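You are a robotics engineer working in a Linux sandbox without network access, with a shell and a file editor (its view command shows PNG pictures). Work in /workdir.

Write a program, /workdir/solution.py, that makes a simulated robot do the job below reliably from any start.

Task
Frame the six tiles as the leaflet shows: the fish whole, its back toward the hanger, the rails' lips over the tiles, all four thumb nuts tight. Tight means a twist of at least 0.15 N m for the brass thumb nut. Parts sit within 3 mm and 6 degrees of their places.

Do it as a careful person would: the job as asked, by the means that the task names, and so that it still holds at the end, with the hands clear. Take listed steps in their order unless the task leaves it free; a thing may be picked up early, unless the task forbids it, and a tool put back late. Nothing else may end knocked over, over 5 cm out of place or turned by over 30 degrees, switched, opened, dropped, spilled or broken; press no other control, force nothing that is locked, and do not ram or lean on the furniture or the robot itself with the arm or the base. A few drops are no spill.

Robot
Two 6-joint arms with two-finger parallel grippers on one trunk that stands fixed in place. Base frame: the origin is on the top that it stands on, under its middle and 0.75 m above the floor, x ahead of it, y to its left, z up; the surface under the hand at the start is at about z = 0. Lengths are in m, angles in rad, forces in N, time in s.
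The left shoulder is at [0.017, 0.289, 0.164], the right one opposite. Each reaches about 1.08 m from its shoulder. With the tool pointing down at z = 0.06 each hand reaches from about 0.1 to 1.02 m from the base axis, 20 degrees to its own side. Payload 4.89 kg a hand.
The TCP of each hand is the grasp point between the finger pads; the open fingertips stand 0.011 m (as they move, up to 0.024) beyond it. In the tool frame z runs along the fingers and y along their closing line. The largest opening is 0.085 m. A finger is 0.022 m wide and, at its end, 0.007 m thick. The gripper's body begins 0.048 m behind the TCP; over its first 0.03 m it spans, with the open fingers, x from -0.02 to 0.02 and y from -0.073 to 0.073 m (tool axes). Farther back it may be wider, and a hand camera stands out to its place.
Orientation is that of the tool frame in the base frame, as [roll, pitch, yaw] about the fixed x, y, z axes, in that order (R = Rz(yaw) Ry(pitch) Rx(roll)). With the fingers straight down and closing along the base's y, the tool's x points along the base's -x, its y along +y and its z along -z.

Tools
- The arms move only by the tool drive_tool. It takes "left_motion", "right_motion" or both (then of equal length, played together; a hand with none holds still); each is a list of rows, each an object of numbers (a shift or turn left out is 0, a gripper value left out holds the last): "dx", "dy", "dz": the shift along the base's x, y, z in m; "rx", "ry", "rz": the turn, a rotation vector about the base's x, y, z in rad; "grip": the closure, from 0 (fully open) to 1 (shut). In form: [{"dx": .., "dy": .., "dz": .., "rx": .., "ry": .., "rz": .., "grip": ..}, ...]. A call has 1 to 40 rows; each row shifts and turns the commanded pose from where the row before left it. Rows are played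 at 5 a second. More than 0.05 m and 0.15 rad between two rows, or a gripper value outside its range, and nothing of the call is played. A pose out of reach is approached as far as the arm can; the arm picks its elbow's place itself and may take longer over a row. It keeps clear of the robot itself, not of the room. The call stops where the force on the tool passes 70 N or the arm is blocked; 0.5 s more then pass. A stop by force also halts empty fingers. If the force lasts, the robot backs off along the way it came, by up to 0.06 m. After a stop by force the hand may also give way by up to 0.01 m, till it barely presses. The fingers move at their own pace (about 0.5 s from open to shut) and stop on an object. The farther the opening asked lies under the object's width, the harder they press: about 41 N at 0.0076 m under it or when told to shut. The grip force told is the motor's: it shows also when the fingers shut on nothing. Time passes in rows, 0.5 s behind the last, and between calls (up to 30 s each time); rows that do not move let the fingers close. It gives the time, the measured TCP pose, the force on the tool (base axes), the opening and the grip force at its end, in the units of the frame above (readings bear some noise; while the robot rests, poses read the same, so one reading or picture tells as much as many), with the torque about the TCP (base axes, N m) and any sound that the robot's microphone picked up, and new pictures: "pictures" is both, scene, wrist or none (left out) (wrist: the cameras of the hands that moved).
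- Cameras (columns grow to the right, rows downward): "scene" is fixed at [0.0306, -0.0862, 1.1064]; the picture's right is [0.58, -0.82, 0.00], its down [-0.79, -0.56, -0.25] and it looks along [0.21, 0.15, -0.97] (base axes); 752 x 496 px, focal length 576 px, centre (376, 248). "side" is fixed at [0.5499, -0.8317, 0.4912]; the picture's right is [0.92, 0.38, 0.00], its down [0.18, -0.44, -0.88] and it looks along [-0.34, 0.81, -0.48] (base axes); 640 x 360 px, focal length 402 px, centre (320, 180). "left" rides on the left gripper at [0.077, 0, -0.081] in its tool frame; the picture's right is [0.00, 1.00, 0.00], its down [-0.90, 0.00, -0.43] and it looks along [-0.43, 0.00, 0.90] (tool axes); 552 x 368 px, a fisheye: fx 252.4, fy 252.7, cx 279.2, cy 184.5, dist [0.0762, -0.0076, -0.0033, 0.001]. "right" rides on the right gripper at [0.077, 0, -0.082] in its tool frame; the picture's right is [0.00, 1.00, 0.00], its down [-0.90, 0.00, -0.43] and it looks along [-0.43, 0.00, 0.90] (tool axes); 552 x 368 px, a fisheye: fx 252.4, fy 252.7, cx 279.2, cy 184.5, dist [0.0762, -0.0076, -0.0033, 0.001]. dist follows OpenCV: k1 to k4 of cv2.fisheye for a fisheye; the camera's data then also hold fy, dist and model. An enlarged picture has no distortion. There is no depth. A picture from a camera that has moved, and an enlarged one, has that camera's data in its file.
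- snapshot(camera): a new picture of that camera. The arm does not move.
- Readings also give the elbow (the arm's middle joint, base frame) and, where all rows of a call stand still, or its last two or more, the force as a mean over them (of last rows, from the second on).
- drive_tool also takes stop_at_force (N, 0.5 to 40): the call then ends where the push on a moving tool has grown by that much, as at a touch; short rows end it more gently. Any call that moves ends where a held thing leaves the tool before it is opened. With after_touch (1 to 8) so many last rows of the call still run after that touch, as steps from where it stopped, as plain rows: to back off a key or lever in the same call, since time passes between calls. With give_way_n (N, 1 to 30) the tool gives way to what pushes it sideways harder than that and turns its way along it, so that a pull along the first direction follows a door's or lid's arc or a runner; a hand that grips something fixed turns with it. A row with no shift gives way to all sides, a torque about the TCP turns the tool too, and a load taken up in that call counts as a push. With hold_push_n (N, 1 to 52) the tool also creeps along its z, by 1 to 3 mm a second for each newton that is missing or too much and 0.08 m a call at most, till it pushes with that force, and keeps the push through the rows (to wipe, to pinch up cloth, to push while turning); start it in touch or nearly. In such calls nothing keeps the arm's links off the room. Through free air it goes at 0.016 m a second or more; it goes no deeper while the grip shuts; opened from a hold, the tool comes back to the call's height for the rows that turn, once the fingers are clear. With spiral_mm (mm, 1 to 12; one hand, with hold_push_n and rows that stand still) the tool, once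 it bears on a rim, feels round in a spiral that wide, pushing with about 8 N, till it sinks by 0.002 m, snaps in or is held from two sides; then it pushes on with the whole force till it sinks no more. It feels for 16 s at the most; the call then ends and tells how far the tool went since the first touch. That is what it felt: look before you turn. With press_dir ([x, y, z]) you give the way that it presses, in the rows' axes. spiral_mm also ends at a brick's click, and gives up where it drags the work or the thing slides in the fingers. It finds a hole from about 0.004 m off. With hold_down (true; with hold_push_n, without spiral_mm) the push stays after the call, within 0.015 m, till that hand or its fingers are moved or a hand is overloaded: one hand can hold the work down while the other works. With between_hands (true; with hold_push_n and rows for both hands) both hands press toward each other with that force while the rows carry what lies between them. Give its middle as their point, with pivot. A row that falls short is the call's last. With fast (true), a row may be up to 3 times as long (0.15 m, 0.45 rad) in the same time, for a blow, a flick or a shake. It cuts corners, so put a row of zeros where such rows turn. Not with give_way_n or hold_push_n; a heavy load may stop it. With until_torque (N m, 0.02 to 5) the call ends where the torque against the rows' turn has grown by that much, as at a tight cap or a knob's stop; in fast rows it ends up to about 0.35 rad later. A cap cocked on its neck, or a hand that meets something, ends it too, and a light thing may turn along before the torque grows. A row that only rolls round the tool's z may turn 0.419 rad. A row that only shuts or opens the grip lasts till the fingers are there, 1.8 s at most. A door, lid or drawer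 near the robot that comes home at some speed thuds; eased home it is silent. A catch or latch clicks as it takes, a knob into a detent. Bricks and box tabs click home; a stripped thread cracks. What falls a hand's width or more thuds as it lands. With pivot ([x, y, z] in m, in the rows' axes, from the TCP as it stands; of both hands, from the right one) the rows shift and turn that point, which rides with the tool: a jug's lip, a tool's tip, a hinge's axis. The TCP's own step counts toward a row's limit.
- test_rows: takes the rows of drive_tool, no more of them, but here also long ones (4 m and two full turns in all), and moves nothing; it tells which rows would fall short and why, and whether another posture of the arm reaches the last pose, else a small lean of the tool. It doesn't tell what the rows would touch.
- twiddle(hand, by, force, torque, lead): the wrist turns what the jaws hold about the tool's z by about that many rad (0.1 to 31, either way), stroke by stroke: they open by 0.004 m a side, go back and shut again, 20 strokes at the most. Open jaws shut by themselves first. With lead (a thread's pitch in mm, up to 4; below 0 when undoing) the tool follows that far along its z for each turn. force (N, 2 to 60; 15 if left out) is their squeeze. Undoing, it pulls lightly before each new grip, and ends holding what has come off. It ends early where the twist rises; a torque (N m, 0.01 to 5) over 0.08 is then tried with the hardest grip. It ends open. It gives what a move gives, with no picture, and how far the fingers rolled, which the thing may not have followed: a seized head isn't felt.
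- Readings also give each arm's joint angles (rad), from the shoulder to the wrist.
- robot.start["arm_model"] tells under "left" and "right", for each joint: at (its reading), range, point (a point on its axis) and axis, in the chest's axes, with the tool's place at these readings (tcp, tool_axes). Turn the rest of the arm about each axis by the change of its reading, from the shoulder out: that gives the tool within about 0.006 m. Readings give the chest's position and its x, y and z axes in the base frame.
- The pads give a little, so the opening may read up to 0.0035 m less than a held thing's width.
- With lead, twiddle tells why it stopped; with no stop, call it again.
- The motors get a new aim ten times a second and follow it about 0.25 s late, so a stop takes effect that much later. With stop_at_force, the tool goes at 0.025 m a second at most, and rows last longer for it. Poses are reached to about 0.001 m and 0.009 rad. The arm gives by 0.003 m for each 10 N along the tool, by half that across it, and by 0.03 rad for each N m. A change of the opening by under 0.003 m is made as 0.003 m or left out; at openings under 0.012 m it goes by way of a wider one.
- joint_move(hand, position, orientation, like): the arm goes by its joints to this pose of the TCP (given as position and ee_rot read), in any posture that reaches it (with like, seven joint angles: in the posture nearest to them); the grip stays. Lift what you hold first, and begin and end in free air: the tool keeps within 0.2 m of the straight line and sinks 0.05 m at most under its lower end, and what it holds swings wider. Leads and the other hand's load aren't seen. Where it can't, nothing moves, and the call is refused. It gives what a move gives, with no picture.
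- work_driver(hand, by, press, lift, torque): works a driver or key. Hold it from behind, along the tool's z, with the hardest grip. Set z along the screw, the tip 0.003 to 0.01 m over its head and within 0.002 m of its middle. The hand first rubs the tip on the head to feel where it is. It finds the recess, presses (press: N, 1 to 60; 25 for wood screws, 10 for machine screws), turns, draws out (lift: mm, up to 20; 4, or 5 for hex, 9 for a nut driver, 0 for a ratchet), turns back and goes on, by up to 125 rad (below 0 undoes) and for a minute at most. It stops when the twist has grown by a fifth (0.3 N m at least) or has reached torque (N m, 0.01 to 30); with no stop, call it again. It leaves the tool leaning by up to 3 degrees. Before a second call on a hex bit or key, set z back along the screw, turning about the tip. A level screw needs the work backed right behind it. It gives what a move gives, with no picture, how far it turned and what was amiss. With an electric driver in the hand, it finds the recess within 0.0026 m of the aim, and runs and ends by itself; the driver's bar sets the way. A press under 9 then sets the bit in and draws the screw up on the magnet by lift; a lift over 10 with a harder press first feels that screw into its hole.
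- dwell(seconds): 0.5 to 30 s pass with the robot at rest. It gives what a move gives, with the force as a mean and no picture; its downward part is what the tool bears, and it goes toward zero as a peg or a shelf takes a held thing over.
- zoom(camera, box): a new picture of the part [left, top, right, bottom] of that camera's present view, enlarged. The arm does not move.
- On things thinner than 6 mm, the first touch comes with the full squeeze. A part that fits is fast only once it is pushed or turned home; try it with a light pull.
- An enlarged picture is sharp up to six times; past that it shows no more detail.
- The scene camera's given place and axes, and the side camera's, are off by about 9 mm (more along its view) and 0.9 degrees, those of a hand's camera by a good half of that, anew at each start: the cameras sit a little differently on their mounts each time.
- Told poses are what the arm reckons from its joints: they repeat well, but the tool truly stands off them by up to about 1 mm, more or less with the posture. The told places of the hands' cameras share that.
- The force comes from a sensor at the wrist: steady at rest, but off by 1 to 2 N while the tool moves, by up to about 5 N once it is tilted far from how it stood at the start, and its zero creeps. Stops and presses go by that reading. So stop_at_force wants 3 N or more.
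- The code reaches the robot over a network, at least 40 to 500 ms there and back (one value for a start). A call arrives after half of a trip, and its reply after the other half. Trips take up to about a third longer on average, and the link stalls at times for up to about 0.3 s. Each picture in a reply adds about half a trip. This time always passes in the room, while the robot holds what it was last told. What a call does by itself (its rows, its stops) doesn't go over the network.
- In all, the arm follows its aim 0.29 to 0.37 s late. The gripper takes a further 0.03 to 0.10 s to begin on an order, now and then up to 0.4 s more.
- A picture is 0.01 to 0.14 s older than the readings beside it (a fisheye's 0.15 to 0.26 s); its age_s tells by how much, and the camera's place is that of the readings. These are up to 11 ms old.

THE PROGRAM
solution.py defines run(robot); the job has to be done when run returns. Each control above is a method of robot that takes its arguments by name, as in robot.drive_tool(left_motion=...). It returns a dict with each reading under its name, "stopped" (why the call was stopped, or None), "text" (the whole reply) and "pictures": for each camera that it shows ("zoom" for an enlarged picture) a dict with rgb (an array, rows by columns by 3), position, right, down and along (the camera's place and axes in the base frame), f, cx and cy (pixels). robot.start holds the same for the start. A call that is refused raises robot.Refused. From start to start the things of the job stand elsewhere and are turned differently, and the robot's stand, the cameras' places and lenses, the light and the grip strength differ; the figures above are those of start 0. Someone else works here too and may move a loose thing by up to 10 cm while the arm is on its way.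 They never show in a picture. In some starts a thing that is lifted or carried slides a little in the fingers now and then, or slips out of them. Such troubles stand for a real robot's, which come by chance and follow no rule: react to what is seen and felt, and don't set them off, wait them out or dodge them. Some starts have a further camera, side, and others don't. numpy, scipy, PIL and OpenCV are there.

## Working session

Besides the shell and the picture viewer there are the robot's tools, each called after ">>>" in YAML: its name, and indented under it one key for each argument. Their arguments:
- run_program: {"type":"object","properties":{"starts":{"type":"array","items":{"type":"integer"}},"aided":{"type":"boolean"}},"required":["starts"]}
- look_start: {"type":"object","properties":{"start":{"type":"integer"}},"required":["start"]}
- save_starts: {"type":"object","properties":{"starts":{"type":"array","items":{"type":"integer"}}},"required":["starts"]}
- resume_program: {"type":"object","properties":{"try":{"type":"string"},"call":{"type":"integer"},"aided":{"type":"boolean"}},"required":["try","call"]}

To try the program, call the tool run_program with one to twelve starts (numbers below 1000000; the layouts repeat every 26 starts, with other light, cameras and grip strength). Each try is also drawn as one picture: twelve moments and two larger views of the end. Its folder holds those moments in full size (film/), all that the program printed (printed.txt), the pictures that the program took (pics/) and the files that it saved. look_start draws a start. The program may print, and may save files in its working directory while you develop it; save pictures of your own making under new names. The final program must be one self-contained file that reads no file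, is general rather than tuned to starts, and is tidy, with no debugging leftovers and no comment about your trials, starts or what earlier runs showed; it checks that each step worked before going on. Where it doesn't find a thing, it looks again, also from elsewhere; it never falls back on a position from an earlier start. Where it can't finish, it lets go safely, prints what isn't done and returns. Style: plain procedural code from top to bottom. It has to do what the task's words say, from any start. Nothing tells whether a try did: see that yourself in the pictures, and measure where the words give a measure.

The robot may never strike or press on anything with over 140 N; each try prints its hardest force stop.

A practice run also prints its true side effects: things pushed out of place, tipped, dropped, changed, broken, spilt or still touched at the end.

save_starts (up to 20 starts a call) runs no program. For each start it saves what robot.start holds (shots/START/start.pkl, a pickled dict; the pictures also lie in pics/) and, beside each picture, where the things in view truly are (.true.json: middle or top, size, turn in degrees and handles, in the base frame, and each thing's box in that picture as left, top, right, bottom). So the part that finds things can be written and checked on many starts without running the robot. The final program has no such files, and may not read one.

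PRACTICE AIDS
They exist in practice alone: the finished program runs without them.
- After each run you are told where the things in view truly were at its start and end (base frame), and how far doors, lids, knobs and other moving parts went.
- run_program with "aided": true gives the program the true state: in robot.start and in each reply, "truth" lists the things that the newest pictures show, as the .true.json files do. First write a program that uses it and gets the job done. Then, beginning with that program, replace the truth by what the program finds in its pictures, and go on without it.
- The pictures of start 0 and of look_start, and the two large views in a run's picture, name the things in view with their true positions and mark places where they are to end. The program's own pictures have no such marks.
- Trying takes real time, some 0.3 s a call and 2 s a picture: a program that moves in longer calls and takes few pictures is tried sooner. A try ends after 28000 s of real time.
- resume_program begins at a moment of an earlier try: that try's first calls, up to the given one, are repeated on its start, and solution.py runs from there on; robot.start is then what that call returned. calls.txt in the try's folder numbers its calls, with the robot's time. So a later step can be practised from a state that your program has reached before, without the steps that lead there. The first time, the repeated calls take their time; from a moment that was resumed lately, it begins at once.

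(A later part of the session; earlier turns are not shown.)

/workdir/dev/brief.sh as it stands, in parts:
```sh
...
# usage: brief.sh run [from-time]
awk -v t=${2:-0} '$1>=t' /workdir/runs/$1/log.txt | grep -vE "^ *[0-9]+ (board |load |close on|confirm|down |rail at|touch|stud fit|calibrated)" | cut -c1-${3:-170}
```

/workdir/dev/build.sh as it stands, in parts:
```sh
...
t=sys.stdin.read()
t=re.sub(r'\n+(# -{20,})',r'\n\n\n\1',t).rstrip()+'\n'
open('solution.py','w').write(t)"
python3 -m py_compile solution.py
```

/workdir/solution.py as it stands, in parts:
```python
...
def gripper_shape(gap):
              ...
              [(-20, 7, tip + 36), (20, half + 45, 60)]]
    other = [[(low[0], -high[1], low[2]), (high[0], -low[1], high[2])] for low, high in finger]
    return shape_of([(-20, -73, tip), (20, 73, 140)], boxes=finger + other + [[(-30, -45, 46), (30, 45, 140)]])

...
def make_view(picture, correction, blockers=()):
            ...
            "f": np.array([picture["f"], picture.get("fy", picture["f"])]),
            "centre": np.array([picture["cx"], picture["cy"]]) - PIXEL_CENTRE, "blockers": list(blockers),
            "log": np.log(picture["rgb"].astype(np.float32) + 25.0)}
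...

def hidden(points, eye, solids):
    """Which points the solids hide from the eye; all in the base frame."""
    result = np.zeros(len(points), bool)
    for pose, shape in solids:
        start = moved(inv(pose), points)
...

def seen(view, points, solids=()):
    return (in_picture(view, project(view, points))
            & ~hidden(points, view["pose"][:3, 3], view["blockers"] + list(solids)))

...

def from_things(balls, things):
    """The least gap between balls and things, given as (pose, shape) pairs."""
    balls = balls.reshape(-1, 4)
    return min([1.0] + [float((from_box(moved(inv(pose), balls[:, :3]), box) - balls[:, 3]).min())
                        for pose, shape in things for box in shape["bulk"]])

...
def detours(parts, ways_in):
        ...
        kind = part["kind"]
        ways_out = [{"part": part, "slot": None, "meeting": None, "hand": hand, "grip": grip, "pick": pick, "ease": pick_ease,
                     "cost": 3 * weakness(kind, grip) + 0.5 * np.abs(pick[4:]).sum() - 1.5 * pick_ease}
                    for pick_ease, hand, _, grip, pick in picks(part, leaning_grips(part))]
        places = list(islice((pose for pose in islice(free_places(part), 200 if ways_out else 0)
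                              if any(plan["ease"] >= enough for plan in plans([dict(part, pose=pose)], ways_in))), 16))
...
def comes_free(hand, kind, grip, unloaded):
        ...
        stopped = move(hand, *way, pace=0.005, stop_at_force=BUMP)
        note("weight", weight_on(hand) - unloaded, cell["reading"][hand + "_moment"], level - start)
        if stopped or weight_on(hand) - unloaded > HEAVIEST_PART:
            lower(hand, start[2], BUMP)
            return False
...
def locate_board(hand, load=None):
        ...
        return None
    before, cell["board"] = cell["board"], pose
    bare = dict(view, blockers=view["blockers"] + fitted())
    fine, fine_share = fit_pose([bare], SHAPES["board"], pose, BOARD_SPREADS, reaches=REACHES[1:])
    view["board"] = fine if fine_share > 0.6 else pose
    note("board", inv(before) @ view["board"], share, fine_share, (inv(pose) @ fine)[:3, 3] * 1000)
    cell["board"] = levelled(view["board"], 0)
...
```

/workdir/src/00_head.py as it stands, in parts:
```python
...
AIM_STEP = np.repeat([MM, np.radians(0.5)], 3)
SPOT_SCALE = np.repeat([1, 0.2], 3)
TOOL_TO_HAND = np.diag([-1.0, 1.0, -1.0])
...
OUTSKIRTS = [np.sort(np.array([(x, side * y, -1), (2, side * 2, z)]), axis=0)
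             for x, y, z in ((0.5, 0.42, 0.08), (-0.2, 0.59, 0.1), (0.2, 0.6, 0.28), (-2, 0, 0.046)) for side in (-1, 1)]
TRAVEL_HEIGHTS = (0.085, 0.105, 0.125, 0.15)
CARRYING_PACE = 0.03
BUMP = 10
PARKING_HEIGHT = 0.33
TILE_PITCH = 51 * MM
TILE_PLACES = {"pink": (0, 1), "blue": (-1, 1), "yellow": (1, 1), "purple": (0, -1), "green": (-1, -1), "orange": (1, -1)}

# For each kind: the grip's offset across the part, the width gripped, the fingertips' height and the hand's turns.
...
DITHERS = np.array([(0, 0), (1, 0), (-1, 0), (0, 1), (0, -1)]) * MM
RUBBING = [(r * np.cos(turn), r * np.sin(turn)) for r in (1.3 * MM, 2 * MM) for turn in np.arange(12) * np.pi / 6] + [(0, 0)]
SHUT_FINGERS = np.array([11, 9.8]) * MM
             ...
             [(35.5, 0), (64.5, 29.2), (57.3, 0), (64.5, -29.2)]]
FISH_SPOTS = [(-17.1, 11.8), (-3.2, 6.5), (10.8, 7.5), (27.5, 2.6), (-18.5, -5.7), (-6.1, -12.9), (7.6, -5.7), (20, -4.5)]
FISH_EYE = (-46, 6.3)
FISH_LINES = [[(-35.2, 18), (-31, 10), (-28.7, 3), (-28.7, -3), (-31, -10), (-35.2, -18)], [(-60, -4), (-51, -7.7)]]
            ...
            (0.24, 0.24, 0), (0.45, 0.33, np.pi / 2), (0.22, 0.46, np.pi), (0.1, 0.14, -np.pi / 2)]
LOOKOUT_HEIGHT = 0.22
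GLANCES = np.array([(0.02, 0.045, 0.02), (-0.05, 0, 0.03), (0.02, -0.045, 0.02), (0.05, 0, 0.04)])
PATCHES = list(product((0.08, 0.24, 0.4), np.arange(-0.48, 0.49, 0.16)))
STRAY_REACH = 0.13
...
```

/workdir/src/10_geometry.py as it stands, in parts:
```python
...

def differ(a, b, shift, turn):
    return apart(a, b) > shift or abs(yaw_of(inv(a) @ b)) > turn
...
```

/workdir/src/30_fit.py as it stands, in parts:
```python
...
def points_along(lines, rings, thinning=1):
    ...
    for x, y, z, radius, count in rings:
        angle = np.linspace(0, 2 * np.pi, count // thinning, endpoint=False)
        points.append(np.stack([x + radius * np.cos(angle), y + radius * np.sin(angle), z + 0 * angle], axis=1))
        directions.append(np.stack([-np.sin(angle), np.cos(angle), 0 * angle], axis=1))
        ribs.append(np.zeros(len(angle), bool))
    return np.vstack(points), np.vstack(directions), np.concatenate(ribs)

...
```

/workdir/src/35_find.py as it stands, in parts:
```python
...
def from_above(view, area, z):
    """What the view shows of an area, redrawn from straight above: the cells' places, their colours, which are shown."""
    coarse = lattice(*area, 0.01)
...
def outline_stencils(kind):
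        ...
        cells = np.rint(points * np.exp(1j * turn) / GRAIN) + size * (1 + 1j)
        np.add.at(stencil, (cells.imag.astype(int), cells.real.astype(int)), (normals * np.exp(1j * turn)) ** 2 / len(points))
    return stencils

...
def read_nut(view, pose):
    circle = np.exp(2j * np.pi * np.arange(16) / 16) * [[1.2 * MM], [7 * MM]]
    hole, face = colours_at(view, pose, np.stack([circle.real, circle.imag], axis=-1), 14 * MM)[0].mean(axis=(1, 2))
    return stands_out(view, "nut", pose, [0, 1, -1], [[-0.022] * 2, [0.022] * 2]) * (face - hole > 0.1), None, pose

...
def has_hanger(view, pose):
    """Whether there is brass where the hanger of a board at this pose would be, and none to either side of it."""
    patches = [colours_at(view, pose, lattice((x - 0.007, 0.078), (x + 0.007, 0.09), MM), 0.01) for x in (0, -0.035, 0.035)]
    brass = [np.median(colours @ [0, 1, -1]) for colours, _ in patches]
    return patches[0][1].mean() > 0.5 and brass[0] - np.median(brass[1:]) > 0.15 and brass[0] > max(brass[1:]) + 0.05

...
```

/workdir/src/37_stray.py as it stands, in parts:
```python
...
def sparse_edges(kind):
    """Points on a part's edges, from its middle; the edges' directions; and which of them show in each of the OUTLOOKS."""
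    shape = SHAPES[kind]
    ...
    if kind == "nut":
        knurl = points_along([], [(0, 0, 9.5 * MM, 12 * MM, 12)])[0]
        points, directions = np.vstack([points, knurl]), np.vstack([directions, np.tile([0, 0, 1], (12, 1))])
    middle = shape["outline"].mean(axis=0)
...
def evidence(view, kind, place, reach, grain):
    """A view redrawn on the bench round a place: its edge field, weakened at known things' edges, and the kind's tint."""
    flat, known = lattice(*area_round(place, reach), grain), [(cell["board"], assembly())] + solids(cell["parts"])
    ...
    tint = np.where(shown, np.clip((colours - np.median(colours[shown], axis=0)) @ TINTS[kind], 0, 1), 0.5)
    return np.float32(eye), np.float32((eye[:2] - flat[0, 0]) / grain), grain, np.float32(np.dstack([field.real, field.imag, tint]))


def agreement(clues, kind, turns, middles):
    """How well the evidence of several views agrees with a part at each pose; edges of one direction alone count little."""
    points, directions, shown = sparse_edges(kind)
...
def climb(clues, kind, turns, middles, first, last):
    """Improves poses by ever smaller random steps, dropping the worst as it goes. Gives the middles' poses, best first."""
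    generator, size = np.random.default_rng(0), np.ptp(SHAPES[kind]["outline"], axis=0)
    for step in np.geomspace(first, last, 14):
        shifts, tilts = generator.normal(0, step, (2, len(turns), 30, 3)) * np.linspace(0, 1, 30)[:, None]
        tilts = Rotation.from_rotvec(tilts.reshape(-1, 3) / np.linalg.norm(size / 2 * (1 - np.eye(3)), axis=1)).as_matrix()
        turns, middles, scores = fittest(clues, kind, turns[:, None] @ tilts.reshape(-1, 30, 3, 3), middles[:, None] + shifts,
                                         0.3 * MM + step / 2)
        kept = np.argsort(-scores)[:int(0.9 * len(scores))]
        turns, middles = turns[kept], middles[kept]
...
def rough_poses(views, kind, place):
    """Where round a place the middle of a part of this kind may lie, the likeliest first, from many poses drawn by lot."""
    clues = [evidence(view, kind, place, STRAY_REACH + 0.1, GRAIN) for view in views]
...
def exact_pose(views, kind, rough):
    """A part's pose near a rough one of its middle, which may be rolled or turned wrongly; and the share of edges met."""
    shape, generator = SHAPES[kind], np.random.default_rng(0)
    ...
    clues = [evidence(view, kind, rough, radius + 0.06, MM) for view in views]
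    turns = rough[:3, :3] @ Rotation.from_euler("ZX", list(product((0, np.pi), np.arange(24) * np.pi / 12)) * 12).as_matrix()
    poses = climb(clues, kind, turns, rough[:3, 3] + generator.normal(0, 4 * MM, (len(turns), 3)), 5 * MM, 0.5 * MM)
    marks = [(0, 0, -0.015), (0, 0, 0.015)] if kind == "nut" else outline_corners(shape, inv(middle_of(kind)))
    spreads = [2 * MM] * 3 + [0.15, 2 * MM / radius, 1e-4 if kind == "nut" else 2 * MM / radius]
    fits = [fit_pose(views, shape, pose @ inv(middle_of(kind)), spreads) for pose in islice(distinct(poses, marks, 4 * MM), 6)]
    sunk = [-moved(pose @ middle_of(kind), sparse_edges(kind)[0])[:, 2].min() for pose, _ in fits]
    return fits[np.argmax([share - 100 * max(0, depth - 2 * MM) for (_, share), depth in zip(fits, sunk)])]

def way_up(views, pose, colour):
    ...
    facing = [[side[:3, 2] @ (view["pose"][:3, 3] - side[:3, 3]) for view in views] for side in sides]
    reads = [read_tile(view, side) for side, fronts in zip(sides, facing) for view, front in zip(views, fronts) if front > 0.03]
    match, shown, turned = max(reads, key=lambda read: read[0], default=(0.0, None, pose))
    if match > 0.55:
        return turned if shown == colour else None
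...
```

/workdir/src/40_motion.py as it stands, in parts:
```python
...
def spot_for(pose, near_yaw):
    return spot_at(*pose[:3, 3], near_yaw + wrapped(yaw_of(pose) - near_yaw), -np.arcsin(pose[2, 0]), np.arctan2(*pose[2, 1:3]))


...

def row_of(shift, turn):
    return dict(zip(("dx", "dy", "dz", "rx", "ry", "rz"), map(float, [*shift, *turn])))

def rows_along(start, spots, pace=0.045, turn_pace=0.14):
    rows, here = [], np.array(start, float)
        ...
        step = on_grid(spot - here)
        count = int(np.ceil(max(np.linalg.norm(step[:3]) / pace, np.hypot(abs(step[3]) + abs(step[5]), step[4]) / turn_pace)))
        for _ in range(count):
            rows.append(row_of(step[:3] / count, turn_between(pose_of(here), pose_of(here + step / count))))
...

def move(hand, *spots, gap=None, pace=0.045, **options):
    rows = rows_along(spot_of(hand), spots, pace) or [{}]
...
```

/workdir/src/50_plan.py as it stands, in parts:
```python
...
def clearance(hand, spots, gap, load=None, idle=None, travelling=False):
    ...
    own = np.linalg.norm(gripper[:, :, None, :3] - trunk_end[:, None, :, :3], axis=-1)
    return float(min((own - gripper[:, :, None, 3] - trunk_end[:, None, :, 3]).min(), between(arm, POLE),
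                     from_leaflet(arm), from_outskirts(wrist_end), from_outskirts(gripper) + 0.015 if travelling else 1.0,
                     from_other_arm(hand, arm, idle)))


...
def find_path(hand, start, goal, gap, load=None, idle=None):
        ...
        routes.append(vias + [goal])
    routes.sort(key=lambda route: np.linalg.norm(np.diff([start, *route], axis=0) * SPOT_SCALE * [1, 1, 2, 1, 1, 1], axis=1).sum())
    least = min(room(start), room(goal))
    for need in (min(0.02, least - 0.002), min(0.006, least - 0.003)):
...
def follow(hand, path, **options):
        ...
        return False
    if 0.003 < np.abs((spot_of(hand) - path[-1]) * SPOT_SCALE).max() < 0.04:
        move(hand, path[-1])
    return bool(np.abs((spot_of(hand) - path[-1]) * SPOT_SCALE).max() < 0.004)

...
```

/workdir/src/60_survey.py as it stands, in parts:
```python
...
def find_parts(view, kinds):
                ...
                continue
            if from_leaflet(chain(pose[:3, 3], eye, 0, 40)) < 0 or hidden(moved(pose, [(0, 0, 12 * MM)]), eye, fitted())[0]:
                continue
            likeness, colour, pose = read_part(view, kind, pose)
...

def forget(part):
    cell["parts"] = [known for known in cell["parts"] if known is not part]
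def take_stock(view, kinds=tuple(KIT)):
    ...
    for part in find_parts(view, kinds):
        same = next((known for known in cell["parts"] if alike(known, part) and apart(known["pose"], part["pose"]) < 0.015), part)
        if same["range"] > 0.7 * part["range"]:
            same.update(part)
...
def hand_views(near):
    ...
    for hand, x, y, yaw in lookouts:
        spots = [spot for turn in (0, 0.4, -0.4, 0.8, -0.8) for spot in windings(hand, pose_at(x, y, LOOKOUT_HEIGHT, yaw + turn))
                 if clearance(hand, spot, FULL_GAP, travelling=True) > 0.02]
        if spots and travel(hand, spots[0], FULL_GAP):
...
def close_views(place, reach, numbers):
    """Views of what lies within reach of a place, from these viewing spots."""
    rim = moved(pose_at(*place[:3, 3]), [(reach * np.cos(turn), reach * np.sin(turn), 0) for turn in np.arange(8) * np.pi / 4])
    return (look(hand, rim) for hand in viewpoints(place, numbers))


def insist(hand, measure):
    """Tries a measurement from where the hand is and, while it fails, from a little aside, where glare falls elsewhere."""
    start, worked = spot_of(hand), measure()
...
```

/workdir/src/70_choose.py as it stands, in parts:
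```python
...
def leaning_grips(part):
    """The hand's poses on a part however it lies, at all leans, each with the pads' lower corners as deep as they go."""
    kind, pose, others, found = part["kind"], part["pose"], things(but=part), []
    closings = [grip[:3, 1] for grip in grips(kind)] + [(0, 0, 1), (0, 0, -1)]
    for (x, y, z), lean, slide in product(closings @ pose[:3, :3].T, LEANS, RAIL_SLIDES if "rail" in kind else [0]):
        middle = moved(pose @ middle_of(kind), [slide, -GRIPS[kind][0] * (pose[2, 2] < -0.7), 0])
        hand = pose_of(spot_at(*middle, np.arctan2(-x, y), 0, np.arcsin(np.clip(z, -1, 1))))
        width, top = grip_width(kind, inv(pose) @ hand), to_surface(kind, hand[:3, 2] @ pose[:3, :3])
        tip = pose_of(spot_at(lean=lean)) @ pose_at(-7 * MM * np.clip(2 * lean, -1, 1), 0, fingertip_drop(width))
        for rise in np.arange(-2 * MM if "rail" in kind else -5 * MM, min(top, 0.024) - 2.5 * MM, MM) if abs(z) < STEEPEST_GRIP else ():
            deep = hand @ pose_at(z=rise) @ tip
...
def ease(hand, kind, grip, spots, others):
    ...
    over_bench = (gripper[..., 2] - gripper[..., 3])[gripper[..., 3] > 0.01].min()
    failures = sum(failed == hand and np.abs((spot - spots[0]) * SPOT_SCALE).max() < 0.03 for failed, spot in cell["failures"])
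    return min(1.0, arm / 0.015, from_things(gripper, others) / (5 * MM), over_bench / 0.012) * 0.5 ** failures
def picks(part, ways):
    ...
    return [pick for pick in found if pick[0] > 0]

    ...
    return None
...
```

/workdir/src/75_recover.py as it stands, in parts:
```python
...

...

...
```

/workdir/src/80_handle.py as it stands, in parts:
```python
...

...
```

```bash
cd /workdir; cp -r src tmp/src_before_tidy; cat > tmp/e3.py <<'EOF'
exec(open('/workdir/dev/edit.py').read())
f='00_head'
sub(f,'''             for x, y, z in ((0.5, 0.42, 0.08), (-0.2, 0.59, 0.1), (0.2, 0.6, 0.28), (-2, 0, 0.046)) for side in (-1, 1)]''',
'''             for x, y, z in ((0.5, 0.42, 0.08), (-0.2, 0.59, 0.1), (0.2, 0.6, 0.28), (-2, 0, 0.046))
             for side in (-1, 1)]''')
sub(f,'''"yellow": (1, 1), "purple"''','''"yellow": (1, 1),
               "purple"''')
sub(f,'''RUBBING = [(r * np.cos(turn), r * np.sin(turn)) for r in (1.3 * MM, 2 * MM) for turn in np.arange(12) * np.pi / 6] + [(0, 0)]''',
'''RUBBING = [(radius * np.cos(turn), radius * np.sin(turn))
           for radius in (1.3 * MM, 2 * MM) for turn in np.arange(12) * np.pi / 6] + [(0, 0)]''')
sub(f,'''(27.5, 2.6), (-18.5''','''(27.5, 2.6),
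              (-18.5''')
f='10_geometry'
sub(f,'''def differ(''','''def circle(radius, count):
    """Points evenly spaced on a level circle round the origin."""
    turns = np.linspace(0, 2 * np.pi, count, endpoint=False)
    return radius * np.stack([np.cos(turns), np.sin(turns), 0 * turns], axis=1)


def differ(''')
f='30_fit'
sub(f,'''        angle = np.linspace(0, 2 * np.pi, count // thinning, endpoint=False)
        points.append(np.stack([x + radius * np.cos(angle), y + radius * np.sin(angle), z + 0 * angle], axis=1))
        directions.append(np.stack([-np.sin(angle), np.cos(angle), 0 * angle], axis=1))
        ribs.append(np.zeros(len(angle), bool))
''','''        spokes = circle(1, count // thinning)
        points.append(radius * spokes + [x, y, z])
        directions.append(spokes[:, [1, 0, 2]] * [-1, 1, 1])
        ribs.append(np.zeros(len(spokes), bool))
''')
f='35_find'
sub(f,'''"""What the view shows of an area, redrawn from straight above: the cells' places, their colours, which are shown."""''',
'''"""An area as the view shows it, redrawn from straight above: the cells' places and colours, and which are shown."""''')
sub(f,'''        np.add.at(stencil, (cells.imag.astype(int), cells.real.astype(int)), (normals * np.exp(1j * turn)) ** 2 / len(points))
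''','''        field = (normals * np.exp(1j * turn)) ** 2 / len(points)
        np.add.at(stencil, (cells.imag.astype(int), cells.real.astype(int)), field)
''')
sub(f,'''    patches = [colours_at(view, pose, lattice((x - 0.007, 0.078), (x + 0.007, 0.09), MM), 0.01) for x in (0, -0.035, 0.035)]
''','''    patches = [colours_at(view, pose, lattice((x - 0.007, 0.078), (x + 0.007, 0.09), MM), 0.01)
               for x in (0, -0.035, 0.035)]
''')
sub(f,'''    circle = np.exp(2j * np.pi * np.arange(16) / 16) * [[1.2 * MM], [7 * MM]]
    hole, face = colours_at(view, pose, np.stack([circle.real, circle.imag], axis=-1), 14 * MM)[0].mean(axis=(1, 2))
''','''    rings = np.array([circle(radius, 16)[:, :2] for radius in (1.2 * MM, 7 * MM)])
    hole, face = colours_at(view, pose, rings, 14 * MM)[0].mean(axis=(1, 2))
''')
f='37_stray'
sub(f,'''"""Points on a part's edges, from its middle; the edges' directions; and which of them show in each of the OUTLOOKS."""''',
'''"""Points on a part's edges, from its middle; the edges' directions; and which show in each of the OUTLOOKS."""''')
sub(f,'''        knurl = points_along([], [(0, 0, 9.5 * MM, 12 * MM, 12)])[0]
''','''        knurl = circle(12 * MM, 12) + [0, 0, 9.5 * MM]
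''')
sub(f,'''"""A view redrawn on the bench round a place: its edge field, weakened at known things' edges, and the kind's tint."""''',
'''"""A view redrawn on the bench round a place: its edge field, weakened at known things, and the kind's tint."""''')
sub(f,'''    return np.float32(eye), np.float32((eye[:2] - flat[0, 0]) / grain), grain, np.float32(np.dstack([field.real, field.imag, tint]))
''','''    layers = np.dstack([field.real, field.imag, tint])
    return np.float32(eye), np.float32((eye[:2] - flat[0, 0]) / grain), grain, np.float32(layers)
''')
sub(f,'''"""How well the evidence of several views agrees with a part at each pose; edges of one direction alone count little."""''',
'''"""How well the evidence of several views agrees with a part at each pose; edges all one way count little."""''')
sub(f,'''"""Improves poses by ever smaller random steps, dropping the worst as it goes. Gives the middles' poses, best first."""''',
'''"""Improves poses by ever smaller random steps, dropping the worst. Gives the middles' poses, best first."""''')
sub(f,'''    for step in np.geomspace(first, last, 14):
''','''    levers = np.linalg.norm(size / 2 * (1 - np.eye(3)), axis=1)
    for step in np.geomspace(first, last, 14):
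''')
sub(f,'''        tilts = Rotation.from_rotvec(tilts.reshape(-1, 3) / np.linalg.norm(size / 2 * (1 - np.eye(3)), axis=1)).as_matrix()
        turns, middles, scores = fittest(clues, kind, turns[:, None] @ tilts.reshape(-1, 30, 3, 3), middles[:, None] + shifts,
                                         0.3 * MM + step / 2)
''','''        tilted = turns[:, None] @ Rotation.from_rotvec(tilts.reshape(-1, 3) / levers).as_matrix().reshape(-1, 30, 3, 3)
        turns, middles, scores = fittest(clues, kind, tilted, middles[:, None] + shifts, 0.3 * MM + step / 2)
''')
sub(f,'''"""Where round a place the middle of a part of this kind may lie, the likeliest first, from many poses drawn by lot."""''',
'''"""Where round a place the middle of such a part may lie, the likeliest first, from many poses drawn by lot."""''')
sub(f,'''"""A part's pose near a rough one of its middle, which may be rolled or turned wrongly; and the share of edges met."""''',
'''"""A part's pose near a rough one of its middle, which may be rolled wrongly; and the share of edges met."""''')
sub(f,'''    turns = rough[:3, :3] @ Rotation.from_euler("ZX", list(product((0, np.pi), np.arange(24) * np.pi / 12)) * 12).as_matrix()
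''','''    rolls = Rotation.from_euler("ZX", list(product((0, np.pi), np.arange(24) * np.pi / 12)) * 12)
    turns = rough[:3, :3] @ rolls.as_matrix()
''')
sub(f,'''    fits = [fit_pose(views, shape, pose @ inv(middle_of(kind)), spreads) for pose in islice(distinct(poses, marks, 4 * MM), 6)]
''','''    fits = [fit_pose(views, shape, pose @ inv(middle_of(kind)), spreads)
            for pose in islice(distinct(poses, marks, 4 * MM), 6)]
''')
sub(f,'''    reads = [read_tile(view, side) for side, fronts in zip(sides, facing) for view, front in zip(views, fronts) if front > 0.03]
''','''    reads = [read_tile(view, side) for side, fronts in zip(sides, facing)
             for view, front in zip(views, fronts) if front > 0.03]
''')
f='40_motion'
sub(f,'''    return spot_at(*pose[:3, 3], near_yaw + wrapped(yaw_of(pose) - near_yaw), -np.arcsin(pose[2, 0]), np.arctan2(*pose[2, 1:3]))
''','''    yaw = near_yaw + wrapped(yaw_of(pose) - near_yaw)
    return spot_at(*pose[:3, 3], yaw, -np.arcsin(pose[2, 0]), np.arctan2(*pose[2, 1:3]))
''')
sub(f,'''        count = int(np.ceil(max(np.linalg.norm(step[:3]) / pace, np.hypot(abs(step[3]) + abs(step[5]), step[4]) / turn_pace)))
''','''        turn = np.hypot(abs(step[3]) + abs(step[5]), step[4])
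        count = int(np.ceil(max(np.linalg.norm(step[:3]) / pace, turn / TURNING_PACE)))
''')
sub(f,'def rows_along(start, spots, pace=0.045, turn_pace=0.14):','def rows_along(start, spots, pace):')
sub(f,'gap=None, pace=0.045, **options','gap=None, pace=FREE_PACE, **options')
sub(f,'''def row_of(''','''def spots_apart(a, b):
    return float(np.abs((a - b) * SPOT_SCALE).max())


def row_of(''')
sub('00_head','CARRYING_PACE = 0.03\n','FREE_PACE = 0.045\nCARRYING_PACE = 0.03\nTURNING_PACE = 0.14\n')
f='50_plan'
sub(f,'''    return float(min((own - gripper[:, :, None, 3] - trunk_end[:, None, :, 3]).min(), between(arm, POLE),
                     from_leaflet(arm), from_outskirts(wrist_end), from_outskirts(gripper) + 0.015 if travelling else 1.0,
                     from_other_arm(hand, arm, idle)))
''','''    return float(min((own - gripper[:, :, None, 3] - trunk_end[:, None, :, 3]).min(), between(arm, POLE),
                     from_leaflet(arm), from_other_arm(hand, arm, idle), from_outskirts(wrist_end),
                     from_outskirts(gripper) + 0.015 if travelling else 1.0))
''')
sub(f,'''    routes.sort(key=lambda route: np.linalg.norm(np.diff([start, *route], axis=0) * SPOT_SCALE * [1, 1, 2, 1, 1, 1], axis=1).sum())
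''','''    weights = SPOT_SCALE * [1, 1, 2, 1, 1, 1]
    routes.sort(key=lambda route: np.linalg.norm(np.diff([start, *route], axis=0) * weights, axis=1).sum())
''')
sub(f,'''0.003 < np.abs((spot_of(hand) - path[-1]) * SPOT_SCALE).max() < 0.04''','''0.003 < spots_apart(spot_of(hand), path[-1]) < 0.04''')
sub(f,'''bool(np.abs((spot_of(hand) - path[-1]) * SPOT_SCALE).max() < 0.004)''','''spots_apart(spot_of(hand), path[-1]) < 0.004''')
f='60_survey'
sub(f,'''            if from_leaflet(chain(pose[:3, 3], eye, 0, 40)) < 0 or hidden(moved(pose, [(0, 0, 12 * MM)]), eye, fitted())[0]:
''','''            behind_leaflet = from_leaflet(chain(pose[:3, 3], eye, 0, 40)) < 0
            if behind_leaflet or hidden(moved(pose, [(0, 0, 12 * MM)]), eye, fitted())[0]:
''')
sub(f,'''        same = next((known for known in cell["parts"] if alike(known, part) and apart(known["pose"], part["pose"]) < 0.015), part)
''','''        same = next((known for known in candidates(part) if apart(known["pose"], part["pose"]) < 0.015), part)
''')
sub(f,'''def forget(''','''def candidates(wanted):
    """The loose parts that are like a slot's, or like another part."""
    return [part for part in cell["parts"] if alike(part, wanted)]


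def forget(''')
func('75_recover','candidates','')
sub(f,'''        spots = [spot for turn in (0, 0.4, -0.4, 0.8, -0.8) for spot in windings(hand, pose_at(x, y, LOOKOUT_HEIGHT, yaw + turn))
''','''        spots = [spot for turn in FAN for spot in windings(hand, pose_at(x, y, LOOKOUT_HEIGHT, yaw + turn))
''')
sub('00_head','LOOKOUT_HEIGHT = 0.22\n','LOOKOUT_HEIGHT = 0.22\nFAN = (0, 0.4, -0.4, 0.8, -0.8)\n')
sub(f,'''    rim = moved(pose_at(*place[:3, 3]), [(reach * np.cos(turn), reach * np.sin(turn), 0) for turn in np.arange(8) * np.pi / 4])
    return (look(hand, rim) for hand in viewpoints(place, numbers))
''','''    return (look(hand, place[:3, 3] + circle(reach, 8)) for hand in viewpoints(place, numbers))
''')
sub(f,'''"""Tries a measurement from where the hand is and, while it fails, from a little aside, where glare falls elsewhere."""''',
'''"""Tries a measurement from where the hand is and, while it fails, from a little aside, out of the glare."""''')
f='70_choose'
sub(f,'''"""The hand's poses on a part however it lies, at all leans, each with the pads' lower corners as deep as they go."""''',
'''"""The hand's poses on a part however it lies, at all leans, with the pads' lower corners as deep as they go."""''')
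sub(f,'''    for (x, y, z), lean, slide in product(closings @ pose[:3, :3].T, LEANS, RAIL_SLIDES if "rail" in kind else [0]):
''','''    closings = [closing for closing in closings @ pose[:3, :3].T if abs(closing[2]) < STEEPEST_GRIP]
    slides, deepest = (RAIL_SLIDES, -2 * MM) if "rail" in kind else ([0], -5 * MM)
    for (x, y, z), lean, slide in product(closings, LEANS, slides):
''')
sub(f,'np.arcsin(np.clip(z, -1, 1))','np.arcsin(z)')
sub(f,'''np.arange(-2 * MM if "rail" in kind else -5 * MM, min(top, 0.024) - 2.5 * MM, MM) if abs(z) < STEEPEST_GRIP else ():''','''np.arange(deepest, min(top, 0.024) - 2.5 * MM, MM):''')
sub(f,'''np.abs((spot - spots[0]) * SPOT_SCALE).max() < 0.03''','''spots_apart(spot, spots[0]) < 0.03''')
sub(f,'''             for hand in cell["hands"] for number, grip in enumerate(ways) for spot in windings(hand, part["pose"] @ grip)]
''','''             for hand, (number, grip) in product(cell["hands"], enumerate(ways))
             for spot in windings(hand, part["pose"] @ grip)]
''')
sub(f,'''"""The spots at which both hands, standing in a V, can have their grips on a part; not over the board if there is room."""''',
'''"""The spots at which both hands, standing in a V, can have their grips on a part; off the board if they can."""''')
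sub(f,'''            if min(rooms) > 0.008 and min(between(links[n], whole_arm(HANDS[1 - n], *pair[1 - n])) for n in (0, 1)) > ARMS_APART:
''','''            gaps = [between(links[n], whole_arm(HANDS[1 - n], *pair[1 - n])) for n in (0, 1)]
            if min(rooms) > 0.008 and min(gaps) > ARMS_APART:
''')
sub(f,'''    seconds = [(grip, weakness(kind, grip), padded(gripper_at(kind, grip))) for grip in leaning_grips(dict(part, pose=pose_at(x=-9)))]
''','''    seconds = [(grip, weakness(kind, grip), padded(gripper_at(kind, grip)))
               for grip in leaning_grips(dict(part, pose=FAR_AWAY))]
''')
sub('00_head','SPOT_SCALE =','FAR_AWAY = np.array([[1, 0, 0, -9], [0, 1, 0, 0], [0, 0, 1, 0], [0, 0, 0, 1.0]])\nSPOT_SCALE =')
sub('90_job','roomy, most_done, setbacks = pose_at(z=1), 0, 0','roomy, most_done, setbacks = FAR_AWAY, 0, 0')
sub(f,'''"grip": grip, "pick": pick, "ease": pick_ease,
                     "cost": 3''','''"grip": grip, "pick": pick,
                     "ease": pick_ease, "cost": 3''')
f='75_recover'
sub(f,'''"""Looks closely at a rough pose of a part's middle. If such a part as the step wants lies there, takes note of it."""''',
'''"""Looks closely at a rough pose of a part's middle. If a part that the step wants lies there, takes note of it."""''')
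sub(f,'''    flat = pose[2, 2] > np.cos(0.1 if kind == "nut" else 0.04) and pose[2, 3] < 2.5 * MM
    cell["parts"].append({"kind": kind, "colour": colour, "pose": levelled(pose, 0) if flat else pose, "range": 0.0, "sure": True})
''','''    if pose[2, 2] > np.cos(0.1 if kind == "nut" else 0.04) and pose[2, 3] < 2.5 * MM:
        pose = levelled(pose, 0)
    cell["parts"].append({"kind": kind, "colour": colour, "pose": pose, "range": 0.0, "sure": True})
''')
sub(f,'''"""Looks for what the step lacks: where a part was last, on the board, all over the bench, and then patch by patch."""''',
'''"""Looks for what the step lacks: where a part was last, on the board, all over the bench, then patch by patch."""''')
f='80_handle'
sub(f,'''"""The spot at which a gripped part that lies a little askew, and so may bind on a stud, is level and nowhere lower."""''',
'''"""The spot at which a gripped part that lies a little askew, and may bind on a stud, is level and no lower."""''')
sub(f,'''"""Lays the held part on the bench at the first of these spots that the hand gets to, and notes how it lies there."""''',
'''"""Lays the held part on the bench at the first of these spots that the hand gets to, and notes how it lies."""''')
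sub(f,'''        there = travel(hand, aloft(spot, gap, load), gap, load) and not move(hand, spot + spot_at(z=0.02), stop_at_force=BUMP)
''','''        there = (travel(hand, aloft(spot, gap, load), gap, load)
                 and not move(hand, spot + spot_at(z=0.02), stop_at_force=BUMP))
''')
func(f,'shove','''def shove(part):
    """Drags a part that no hand can grip a little way, to where there is most room round it."""
    kind, others = part["kind"], things(but=part)
    corners = outline_corners(SHAPES[kind], part["pose"], 8 * MM)

    def room_after(shift):
        rim = np.c_[corners + shift, np.zeros(8)]
        free = sum(min(from_things(ball, others), from_leaflet(ball), 5 * MM) for ball in rim)
        return free + 0.2 * min(between(rim, POLE), 0.06)

    shift = max(moved(pose_at(yaw=cell["attempts"]), circle(SHOVE, 8)), key=room_after)
    top = (part["pose"] @ middle_of(kind))[:3, 3] + [*0.15 * shift[:2], to_surface(kind, part["pose"][2, :3])]
    ways = [(hand, np.array([spot, spot + spot_at(*shift)]))
            for hand, turn in product(cell["hands"], np.arange(12) * np.pi / 6)
            for spot in windings(hand, pose_at(*top + [0, 0, fingertip_drop(0)], turn))]
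    for hand, way in sorted(ways, key=lambda way: -clearance(*way, 0))[:6]:
        if clearance(hand, way, 0) > 3 * MM and travel(hand, aloft(way[0], 0), 0, later=way):
            note("shove", part["pose"], shift)
            drag(hand, top, shift @ cell["board"][:3, :2])
            break
    forget(part)
    mislay(part["pose"], True)
''')
sub(f,'for turn in (0, 0.4, -0.4, 0.8, -0.8)]','for turn in FAN]')
sub(f,'''    rub(hand, [*to_and_fro, -np.sign(offset.round(3)) * (OFF_THE_RIBS + RIB_PLAY) * (np.abs(offset) < STAND_OFF / 2)], 4)
''','''    inward = -np.sign(offset.round(3)) * (np.abs(offset) < STAND_OFF / 2)
    rub(hand, [*to_and_fro, inward * (OFF_THE_RIBS + RIB_PLAY)], 4)
''')
sub(f,'''"""Lowers the load into its slot, measuring anew and aiming a little aside when it catches. Tells whether it sits."""''',
'''"""Lowers the load into its slot, measuring anew and aiming aside when it catches. Tells whether it sits."""''')
sub(f,'''    if kind == "tile":
        pose = match_face(view, slot["colour"], [home @ pose_at(yaw=turn) for turn in np.linspace(0, yaw, 1 + int(abs(yaw) / 0.04))])
        pose, share = (None, 0.0) if pose is None else fit_pose([view], SHAPES[kind], pose, spreads, reaches=REACHES[1:])
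    else:
''','''    if kind == "tile":
        turns = np.linspace(0, yaw, 1 + int(abs(yaw) / 0.04))
        pose = match_face(view, slot["colour"], [home @ pose_at(yaw=turn) for turn in turns])
        if pose is None:
            return False
        pose, share = fit_pose([view], SHAPES[kind], pose, spreads, reaches=REACHES[1:])
    else:
''')
sub(f,'''None if pose is None else inv(home) @ pose, share)''','''inv(home) @ pose, share)''')
func(f,'true_up','''def true_up(hand, slot):
    """Draws a laid tile off a rib that it lies on, and pushes it in till it leaves room for the rails.

    Tells whether it was found in its slot.
    """
    (column, row), start, home = TILE_PLACES[slot["colour"]], spot_of(hand), cell["board"] @ slot["pose"]
    sides = [np.array(side, float) for side in ((0, row), (column, 0)) if any(side)]
    free = [side for side in sides if from_things(np.r_[moved(home, [*32 * MM * side, 9 * MM]), 0], fitted()) > 0]
    ribs = [-side for side in sides] if column else [np.array(side, float) for side in ((0, -row), (1, 0), (-1, 0))]
    for _ in range(5):
        if not insist(hand, lambda: measure_slot(hand, slot)):
            return False
        corners = outline_corners(SHAPES["tile"], slot["offset"])[:, :2]
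        overlaps = [(corners @ side).max() - 24 * MM for side in ribs]
        proud = [(corners @ side).max() - 24 * MM for side in free]
        if max(overlaps) > 2.5 * MM:
            shift = -sum(side * (overlap + MM * abs(side @ sum(sides)))
                         for side, overlap in zip(ribs, overlaps) if overlap > 2 * MM)
            note("drag", shift * 1000)
            drag(hand, moved(cell["board"] @ slot["pose"] @ slot["offset"], [0, 0, 10 * MM]), shift)
        elif max(proud, default=0) > 1.1 * MM:
            nudge(hand, slot, free[np.argmax(proud)], max(proud))
        else:
            break
        move(hand, start, gap=GRIPS["tile"][1] + GRIP_PLAY)
    return True
''')
func(f,'finish','''def finish(hand, slot, stroke, unloaded):
    """With the hand on the part in a slot or over it: screws a nut on, lets go, trues a tile up, and checks on it."""
    kind, tight = slot["kind"], False
    if holds(hand, GRIPS[kind][1]):
        if kind == "nut":
            bears = run_down(hand, stroke)
            tight = bears and tighten(hand, stroke, unloaded)
            slot.update(idle=not bears, offset=pose_at(z=0 if bears else 3 * MM))
        set_gap(hand, GRIPS[kind][1] + 5 * MM)
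    lift(hand)
    found = true_up(hand, slot) if kind == "tile" else insist(hand, lambda: measure_slot(hand, slot))
    height = slot["offset"][2, 3]
    home = tight if kind == "nut" else not differ(slot["offset"], np.eye(4), 2.8 * MM, 0.07)
    slot["idle"] = slot["idle"] and height > 4.5 * MM
    slot["filled"] = tight or found and lies_in(slot, cell["board"] @ slot["pose"] @ slot["offset"])
    slot["done"] = slot["filled"] and home and height < 2.8 * MM
    if not slot["filled"]:
        mislay(cell["board"] @ slot["pose"], True)
''')
f='90_job'
sub(f,'''"""The plans to try for getting one of the parts to a slot, best first. One that has gone astray is fetched first."""''',
'''"""The plans for getting one of the parts to a slot, best first. A part that has gone astray is fetched first."""''')
sub(f,'''    if slot is not None and holds(hand, width) and travel(hand, aloft(plan["put"], gap, load), gap, load, [plan["put"]]):
''','''    if slot and holds(hand, width) and travel(hand, aloft(plan["put"], gap, load), gap, load, [plan["put"]]):
''')
EOF
python3 tmp/e3.py;  grep -nv '^ *note(' src/*.py | awk -F: '{l=$0; sub(/^[^:]*:[^:]*:/,"",l); if (length(l)>120) print $1":"$2": "l}'; grep -n "circle" src/*.py; head -12 src/75_recover.py
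```

```text
src/70_choose.py:249:                      "ease": pick_ease, "cost": 3 * weakness(kind, grip) + 0.5 * np.abs(pick[4:]).sum() - 1.5 * pick_ease}
src/10_geometry.py:37:def circle(radius, count):
src/10_geometry.py:38:    """Points evenly spaced on a level circle round the origin."""
src/30_fit.py:89:        spokes = circle(1, count // thinning)
src/35_find.py:98:        cv2.circle(picture, dots(middle).tolist(), radius, PAINTS[paint], -1)
src/35_find.py:100:        cv2.circle(picture, dots(middle).tolist(), int(8 * radius), PAINTS["white"], 7)
src/35_find.py:159:    rings = np.array([circle(radius, 16)[:, :2] for radius in (1.2 * MM, 7 * MM)])
src/37_stray.py:11:        knurl = circle(12 * MM, 12) + [0, 0, 9.5 * MM]
src/37_stray.py:27:            cv2.circle(explained, (x, y), 1, 1, -1)
src/60_survey.py:91:    return (look(hand, place[:3, 3] + circle(reach, 8)) for hand in viewpoints(place, numbers))
src/80_handle.py:166:    shift = max(moved(pose_at(yaw=cell["attempts"]), circle(SHOVE, 8)), key=room_after)

# ---------------------------------------------------------------- looking for a part that isn't where it was

def vacant(step):
    return [slot for slot in step if not slot["filled"]]


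def all_at_hand(step):
    return len(candidates(step[0])) >= len(vacant(step))


def mislay(place, mishap):
```

```bash
cd /workdir; cat > tmp/e4.py <<'EOF'
exec(open('/workdir/dev/edit.py').read())
sub('70_choose','''        ways_out = [{"part": part, "slot": None, "meeting": None, "hand": hand, "grip": grip, "pick": pick,
                     "ease": pick_ease, "cost": 3 * weakness(kind, grip) + 0.5 * np.abs(pick[4:]).sum() - 1.5 * pick_ease}
                    for pick_ease, hand, _, grip, pick in picks(part, leaning_grips(part))]
''','''        ways_out = [{"part": part, "slot": None, "meeting": None, "hand": hand, "grip": grip, "pick": pick,
                     "ease": room, "cost": 3 * weakness(kind, grip) + 0.5 * np.abs(pick[4:]).sum() - 1.5 * room}
                    for room, hand, _, grip, pick in picks(part, leaning_grips(part))]
''')
sub('80_handle','''    before, cell["board"] = cell["board"], pose
''','''    note("board moved", inv(cell["board"]) @ pose)
    cell["board"] = pose
''')
sub('80_handle','''note("board", inv(before) @ view["board"], share''','''note("board", view["board"], share''')
sub('80_handle','''        note("weight", weight_on(hand) - unloaded, cell["reading"][hand + "_moment"], level - start)
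        if stopped or weight_on(hand) - unloaded > HEAVIEST_PART:
''','''        weight = weight_on(hand) - unloaded
        note("weight", weight, cell["reading"][hand + "_moment"], level - start)
        if stopped or weight > HEAVIEST_PART:
''')
EOF
python3 tmp/e4.py
cat > dev/final.sh <<'EOF'
#!/bin/bash
# builds the final solution.py: src without the note() lines
cd /workdir; (for f in src/*.py; do grep -v '^ *note(' $f; echo; done) | python3 -c "
import sys,re
t=sys.stdin.read()
t=re.sub(r'\n+(# -{20,})',r'\n\n\n\1',t).rstrip()+'\n'
open('solution.py','w').write(t)"
python3 -m py_compile solution.py && python3 dev/lint.py
EOF
chmod +x dev/final.sh
cat > dev/lint.py <<'EOF'
import ast,builtins,symtable
src=open('/workdir/solution.py').read(); tree=ast.parse(src)
loads={n.id for n in ast.walk(tree) if isinstance(n,ast.Name) and isinstance(n.ctx,ast.Load)}
top=[]
for n in tree.body:
    if isinstance(n,ast.FunctionDef): top.append(n.name)
    elif isinstance(n,ast.Assign): top+=[t.id for t in n.targets]
    elif isinstance(n,(ast.Import,ast.ImportFrom)): top+=[a.asname or a.name for a in n.names]
print('unused globals',[t for t in top if t not in loads],'dups',{t for t in top if top.count(t)>1})
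for n in tree.body:
    if isinstance(n,ast.FunctionDef):
        st={x.id for x in ast.walk(n) if isinstance(x,ast.Name) and isinstance(x.ctx,ast.Store)}|{a.arg for x in ast.walk(n) if isinstance(x,ast.arguments) for a in x.args+([x.vararg] if x.vararg else [])+([x.kwarg] if x.kwarg else [])}|{x.name for x in ast.walk(n) if isinstance(x,(ast.FunctionDef,ast.ExceptHandler)) and x is not n}
        ld={x.id for x in ast.walk(n) if isinstance(x,ast.Name) and isinstance(x.ctx,ast.Load)}
        if st-ld-{'_'}: print(n.name,'unused',st-ld-{'_'})
        if ld-st-set(top)-set(dir(builtins)): print(n.name,'UNDEFINED',ld-st-set(top)-set(dir(builtins)))
        if st&set(top): print(n.name,'shadows',st&set(top))
print('long',[i+1 for i,l in enumerate(src.split('\n')) if len(l)>120],'lines',src.count('\n'))
EOF
dev/final.sh
```

```text
unused globals ['run'] dups set()
gripper_shape shadows {'other'}
hidden shadows {'solids'}
seen shadows {'solids'}
fit_pose unused {'view'}
move UNDEFINED {'gap', 'pace'}
from_things shadows {'things'}
long [] lines 2416
```

```bash
cd /workdir; cat > tmp/e5.py <<'EOF'
exec(open('/workdir/dev/edit.py').read())
sub('20_shapes','    other = [[','    mirrored = [[')
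sub('20_shapes','boxes=finger + other +','boxes=finger + mirrored +')
sub('30_fit','def hidden(points, eye, solids):\n    """Which points the solids hide','def hidden(points, eye, blockers):\n    """Which points the blockers hide')
sub('30_fit','for pose, shape in solids:','for pose, shape in blockers:')
sub('30_fit','def seen(view, points, solids=()):','def seen(view, points, blockers=()):')
sub('30_fit','list(solids)','list(blockers)')
sub('50_plan','''def from_things(balls, things):
    """The least gap between balls and things, given''','''def from_things(balls, obstacles):
    """The least gap between balls and obstacles, given''')
sub('50_plan','for pose, shape in things for box','for pose, shape in obstacles for box')
EOF
python3 tmp/e5.py; sed -i 's/for a in x.args+/for a in x.args+x.kwonlyargs+/' dev/lint.py; dev/final.sh; cp solution.py tmp/final_v1.py; sed -i 's/(board |load /(board |load /' dev/brief.sh; cat tmp/inj.py; dev/build.sh dev/truth.py dev/log.py dev/rec.py
```

```text
unused globals ['run'] dups set()
fit_pose unused {'view'}
long [] lines 2416
SEED=1; INJ_P={'tile':.35,'short rail':.4,'long rail':.4,'nut':.3}
```

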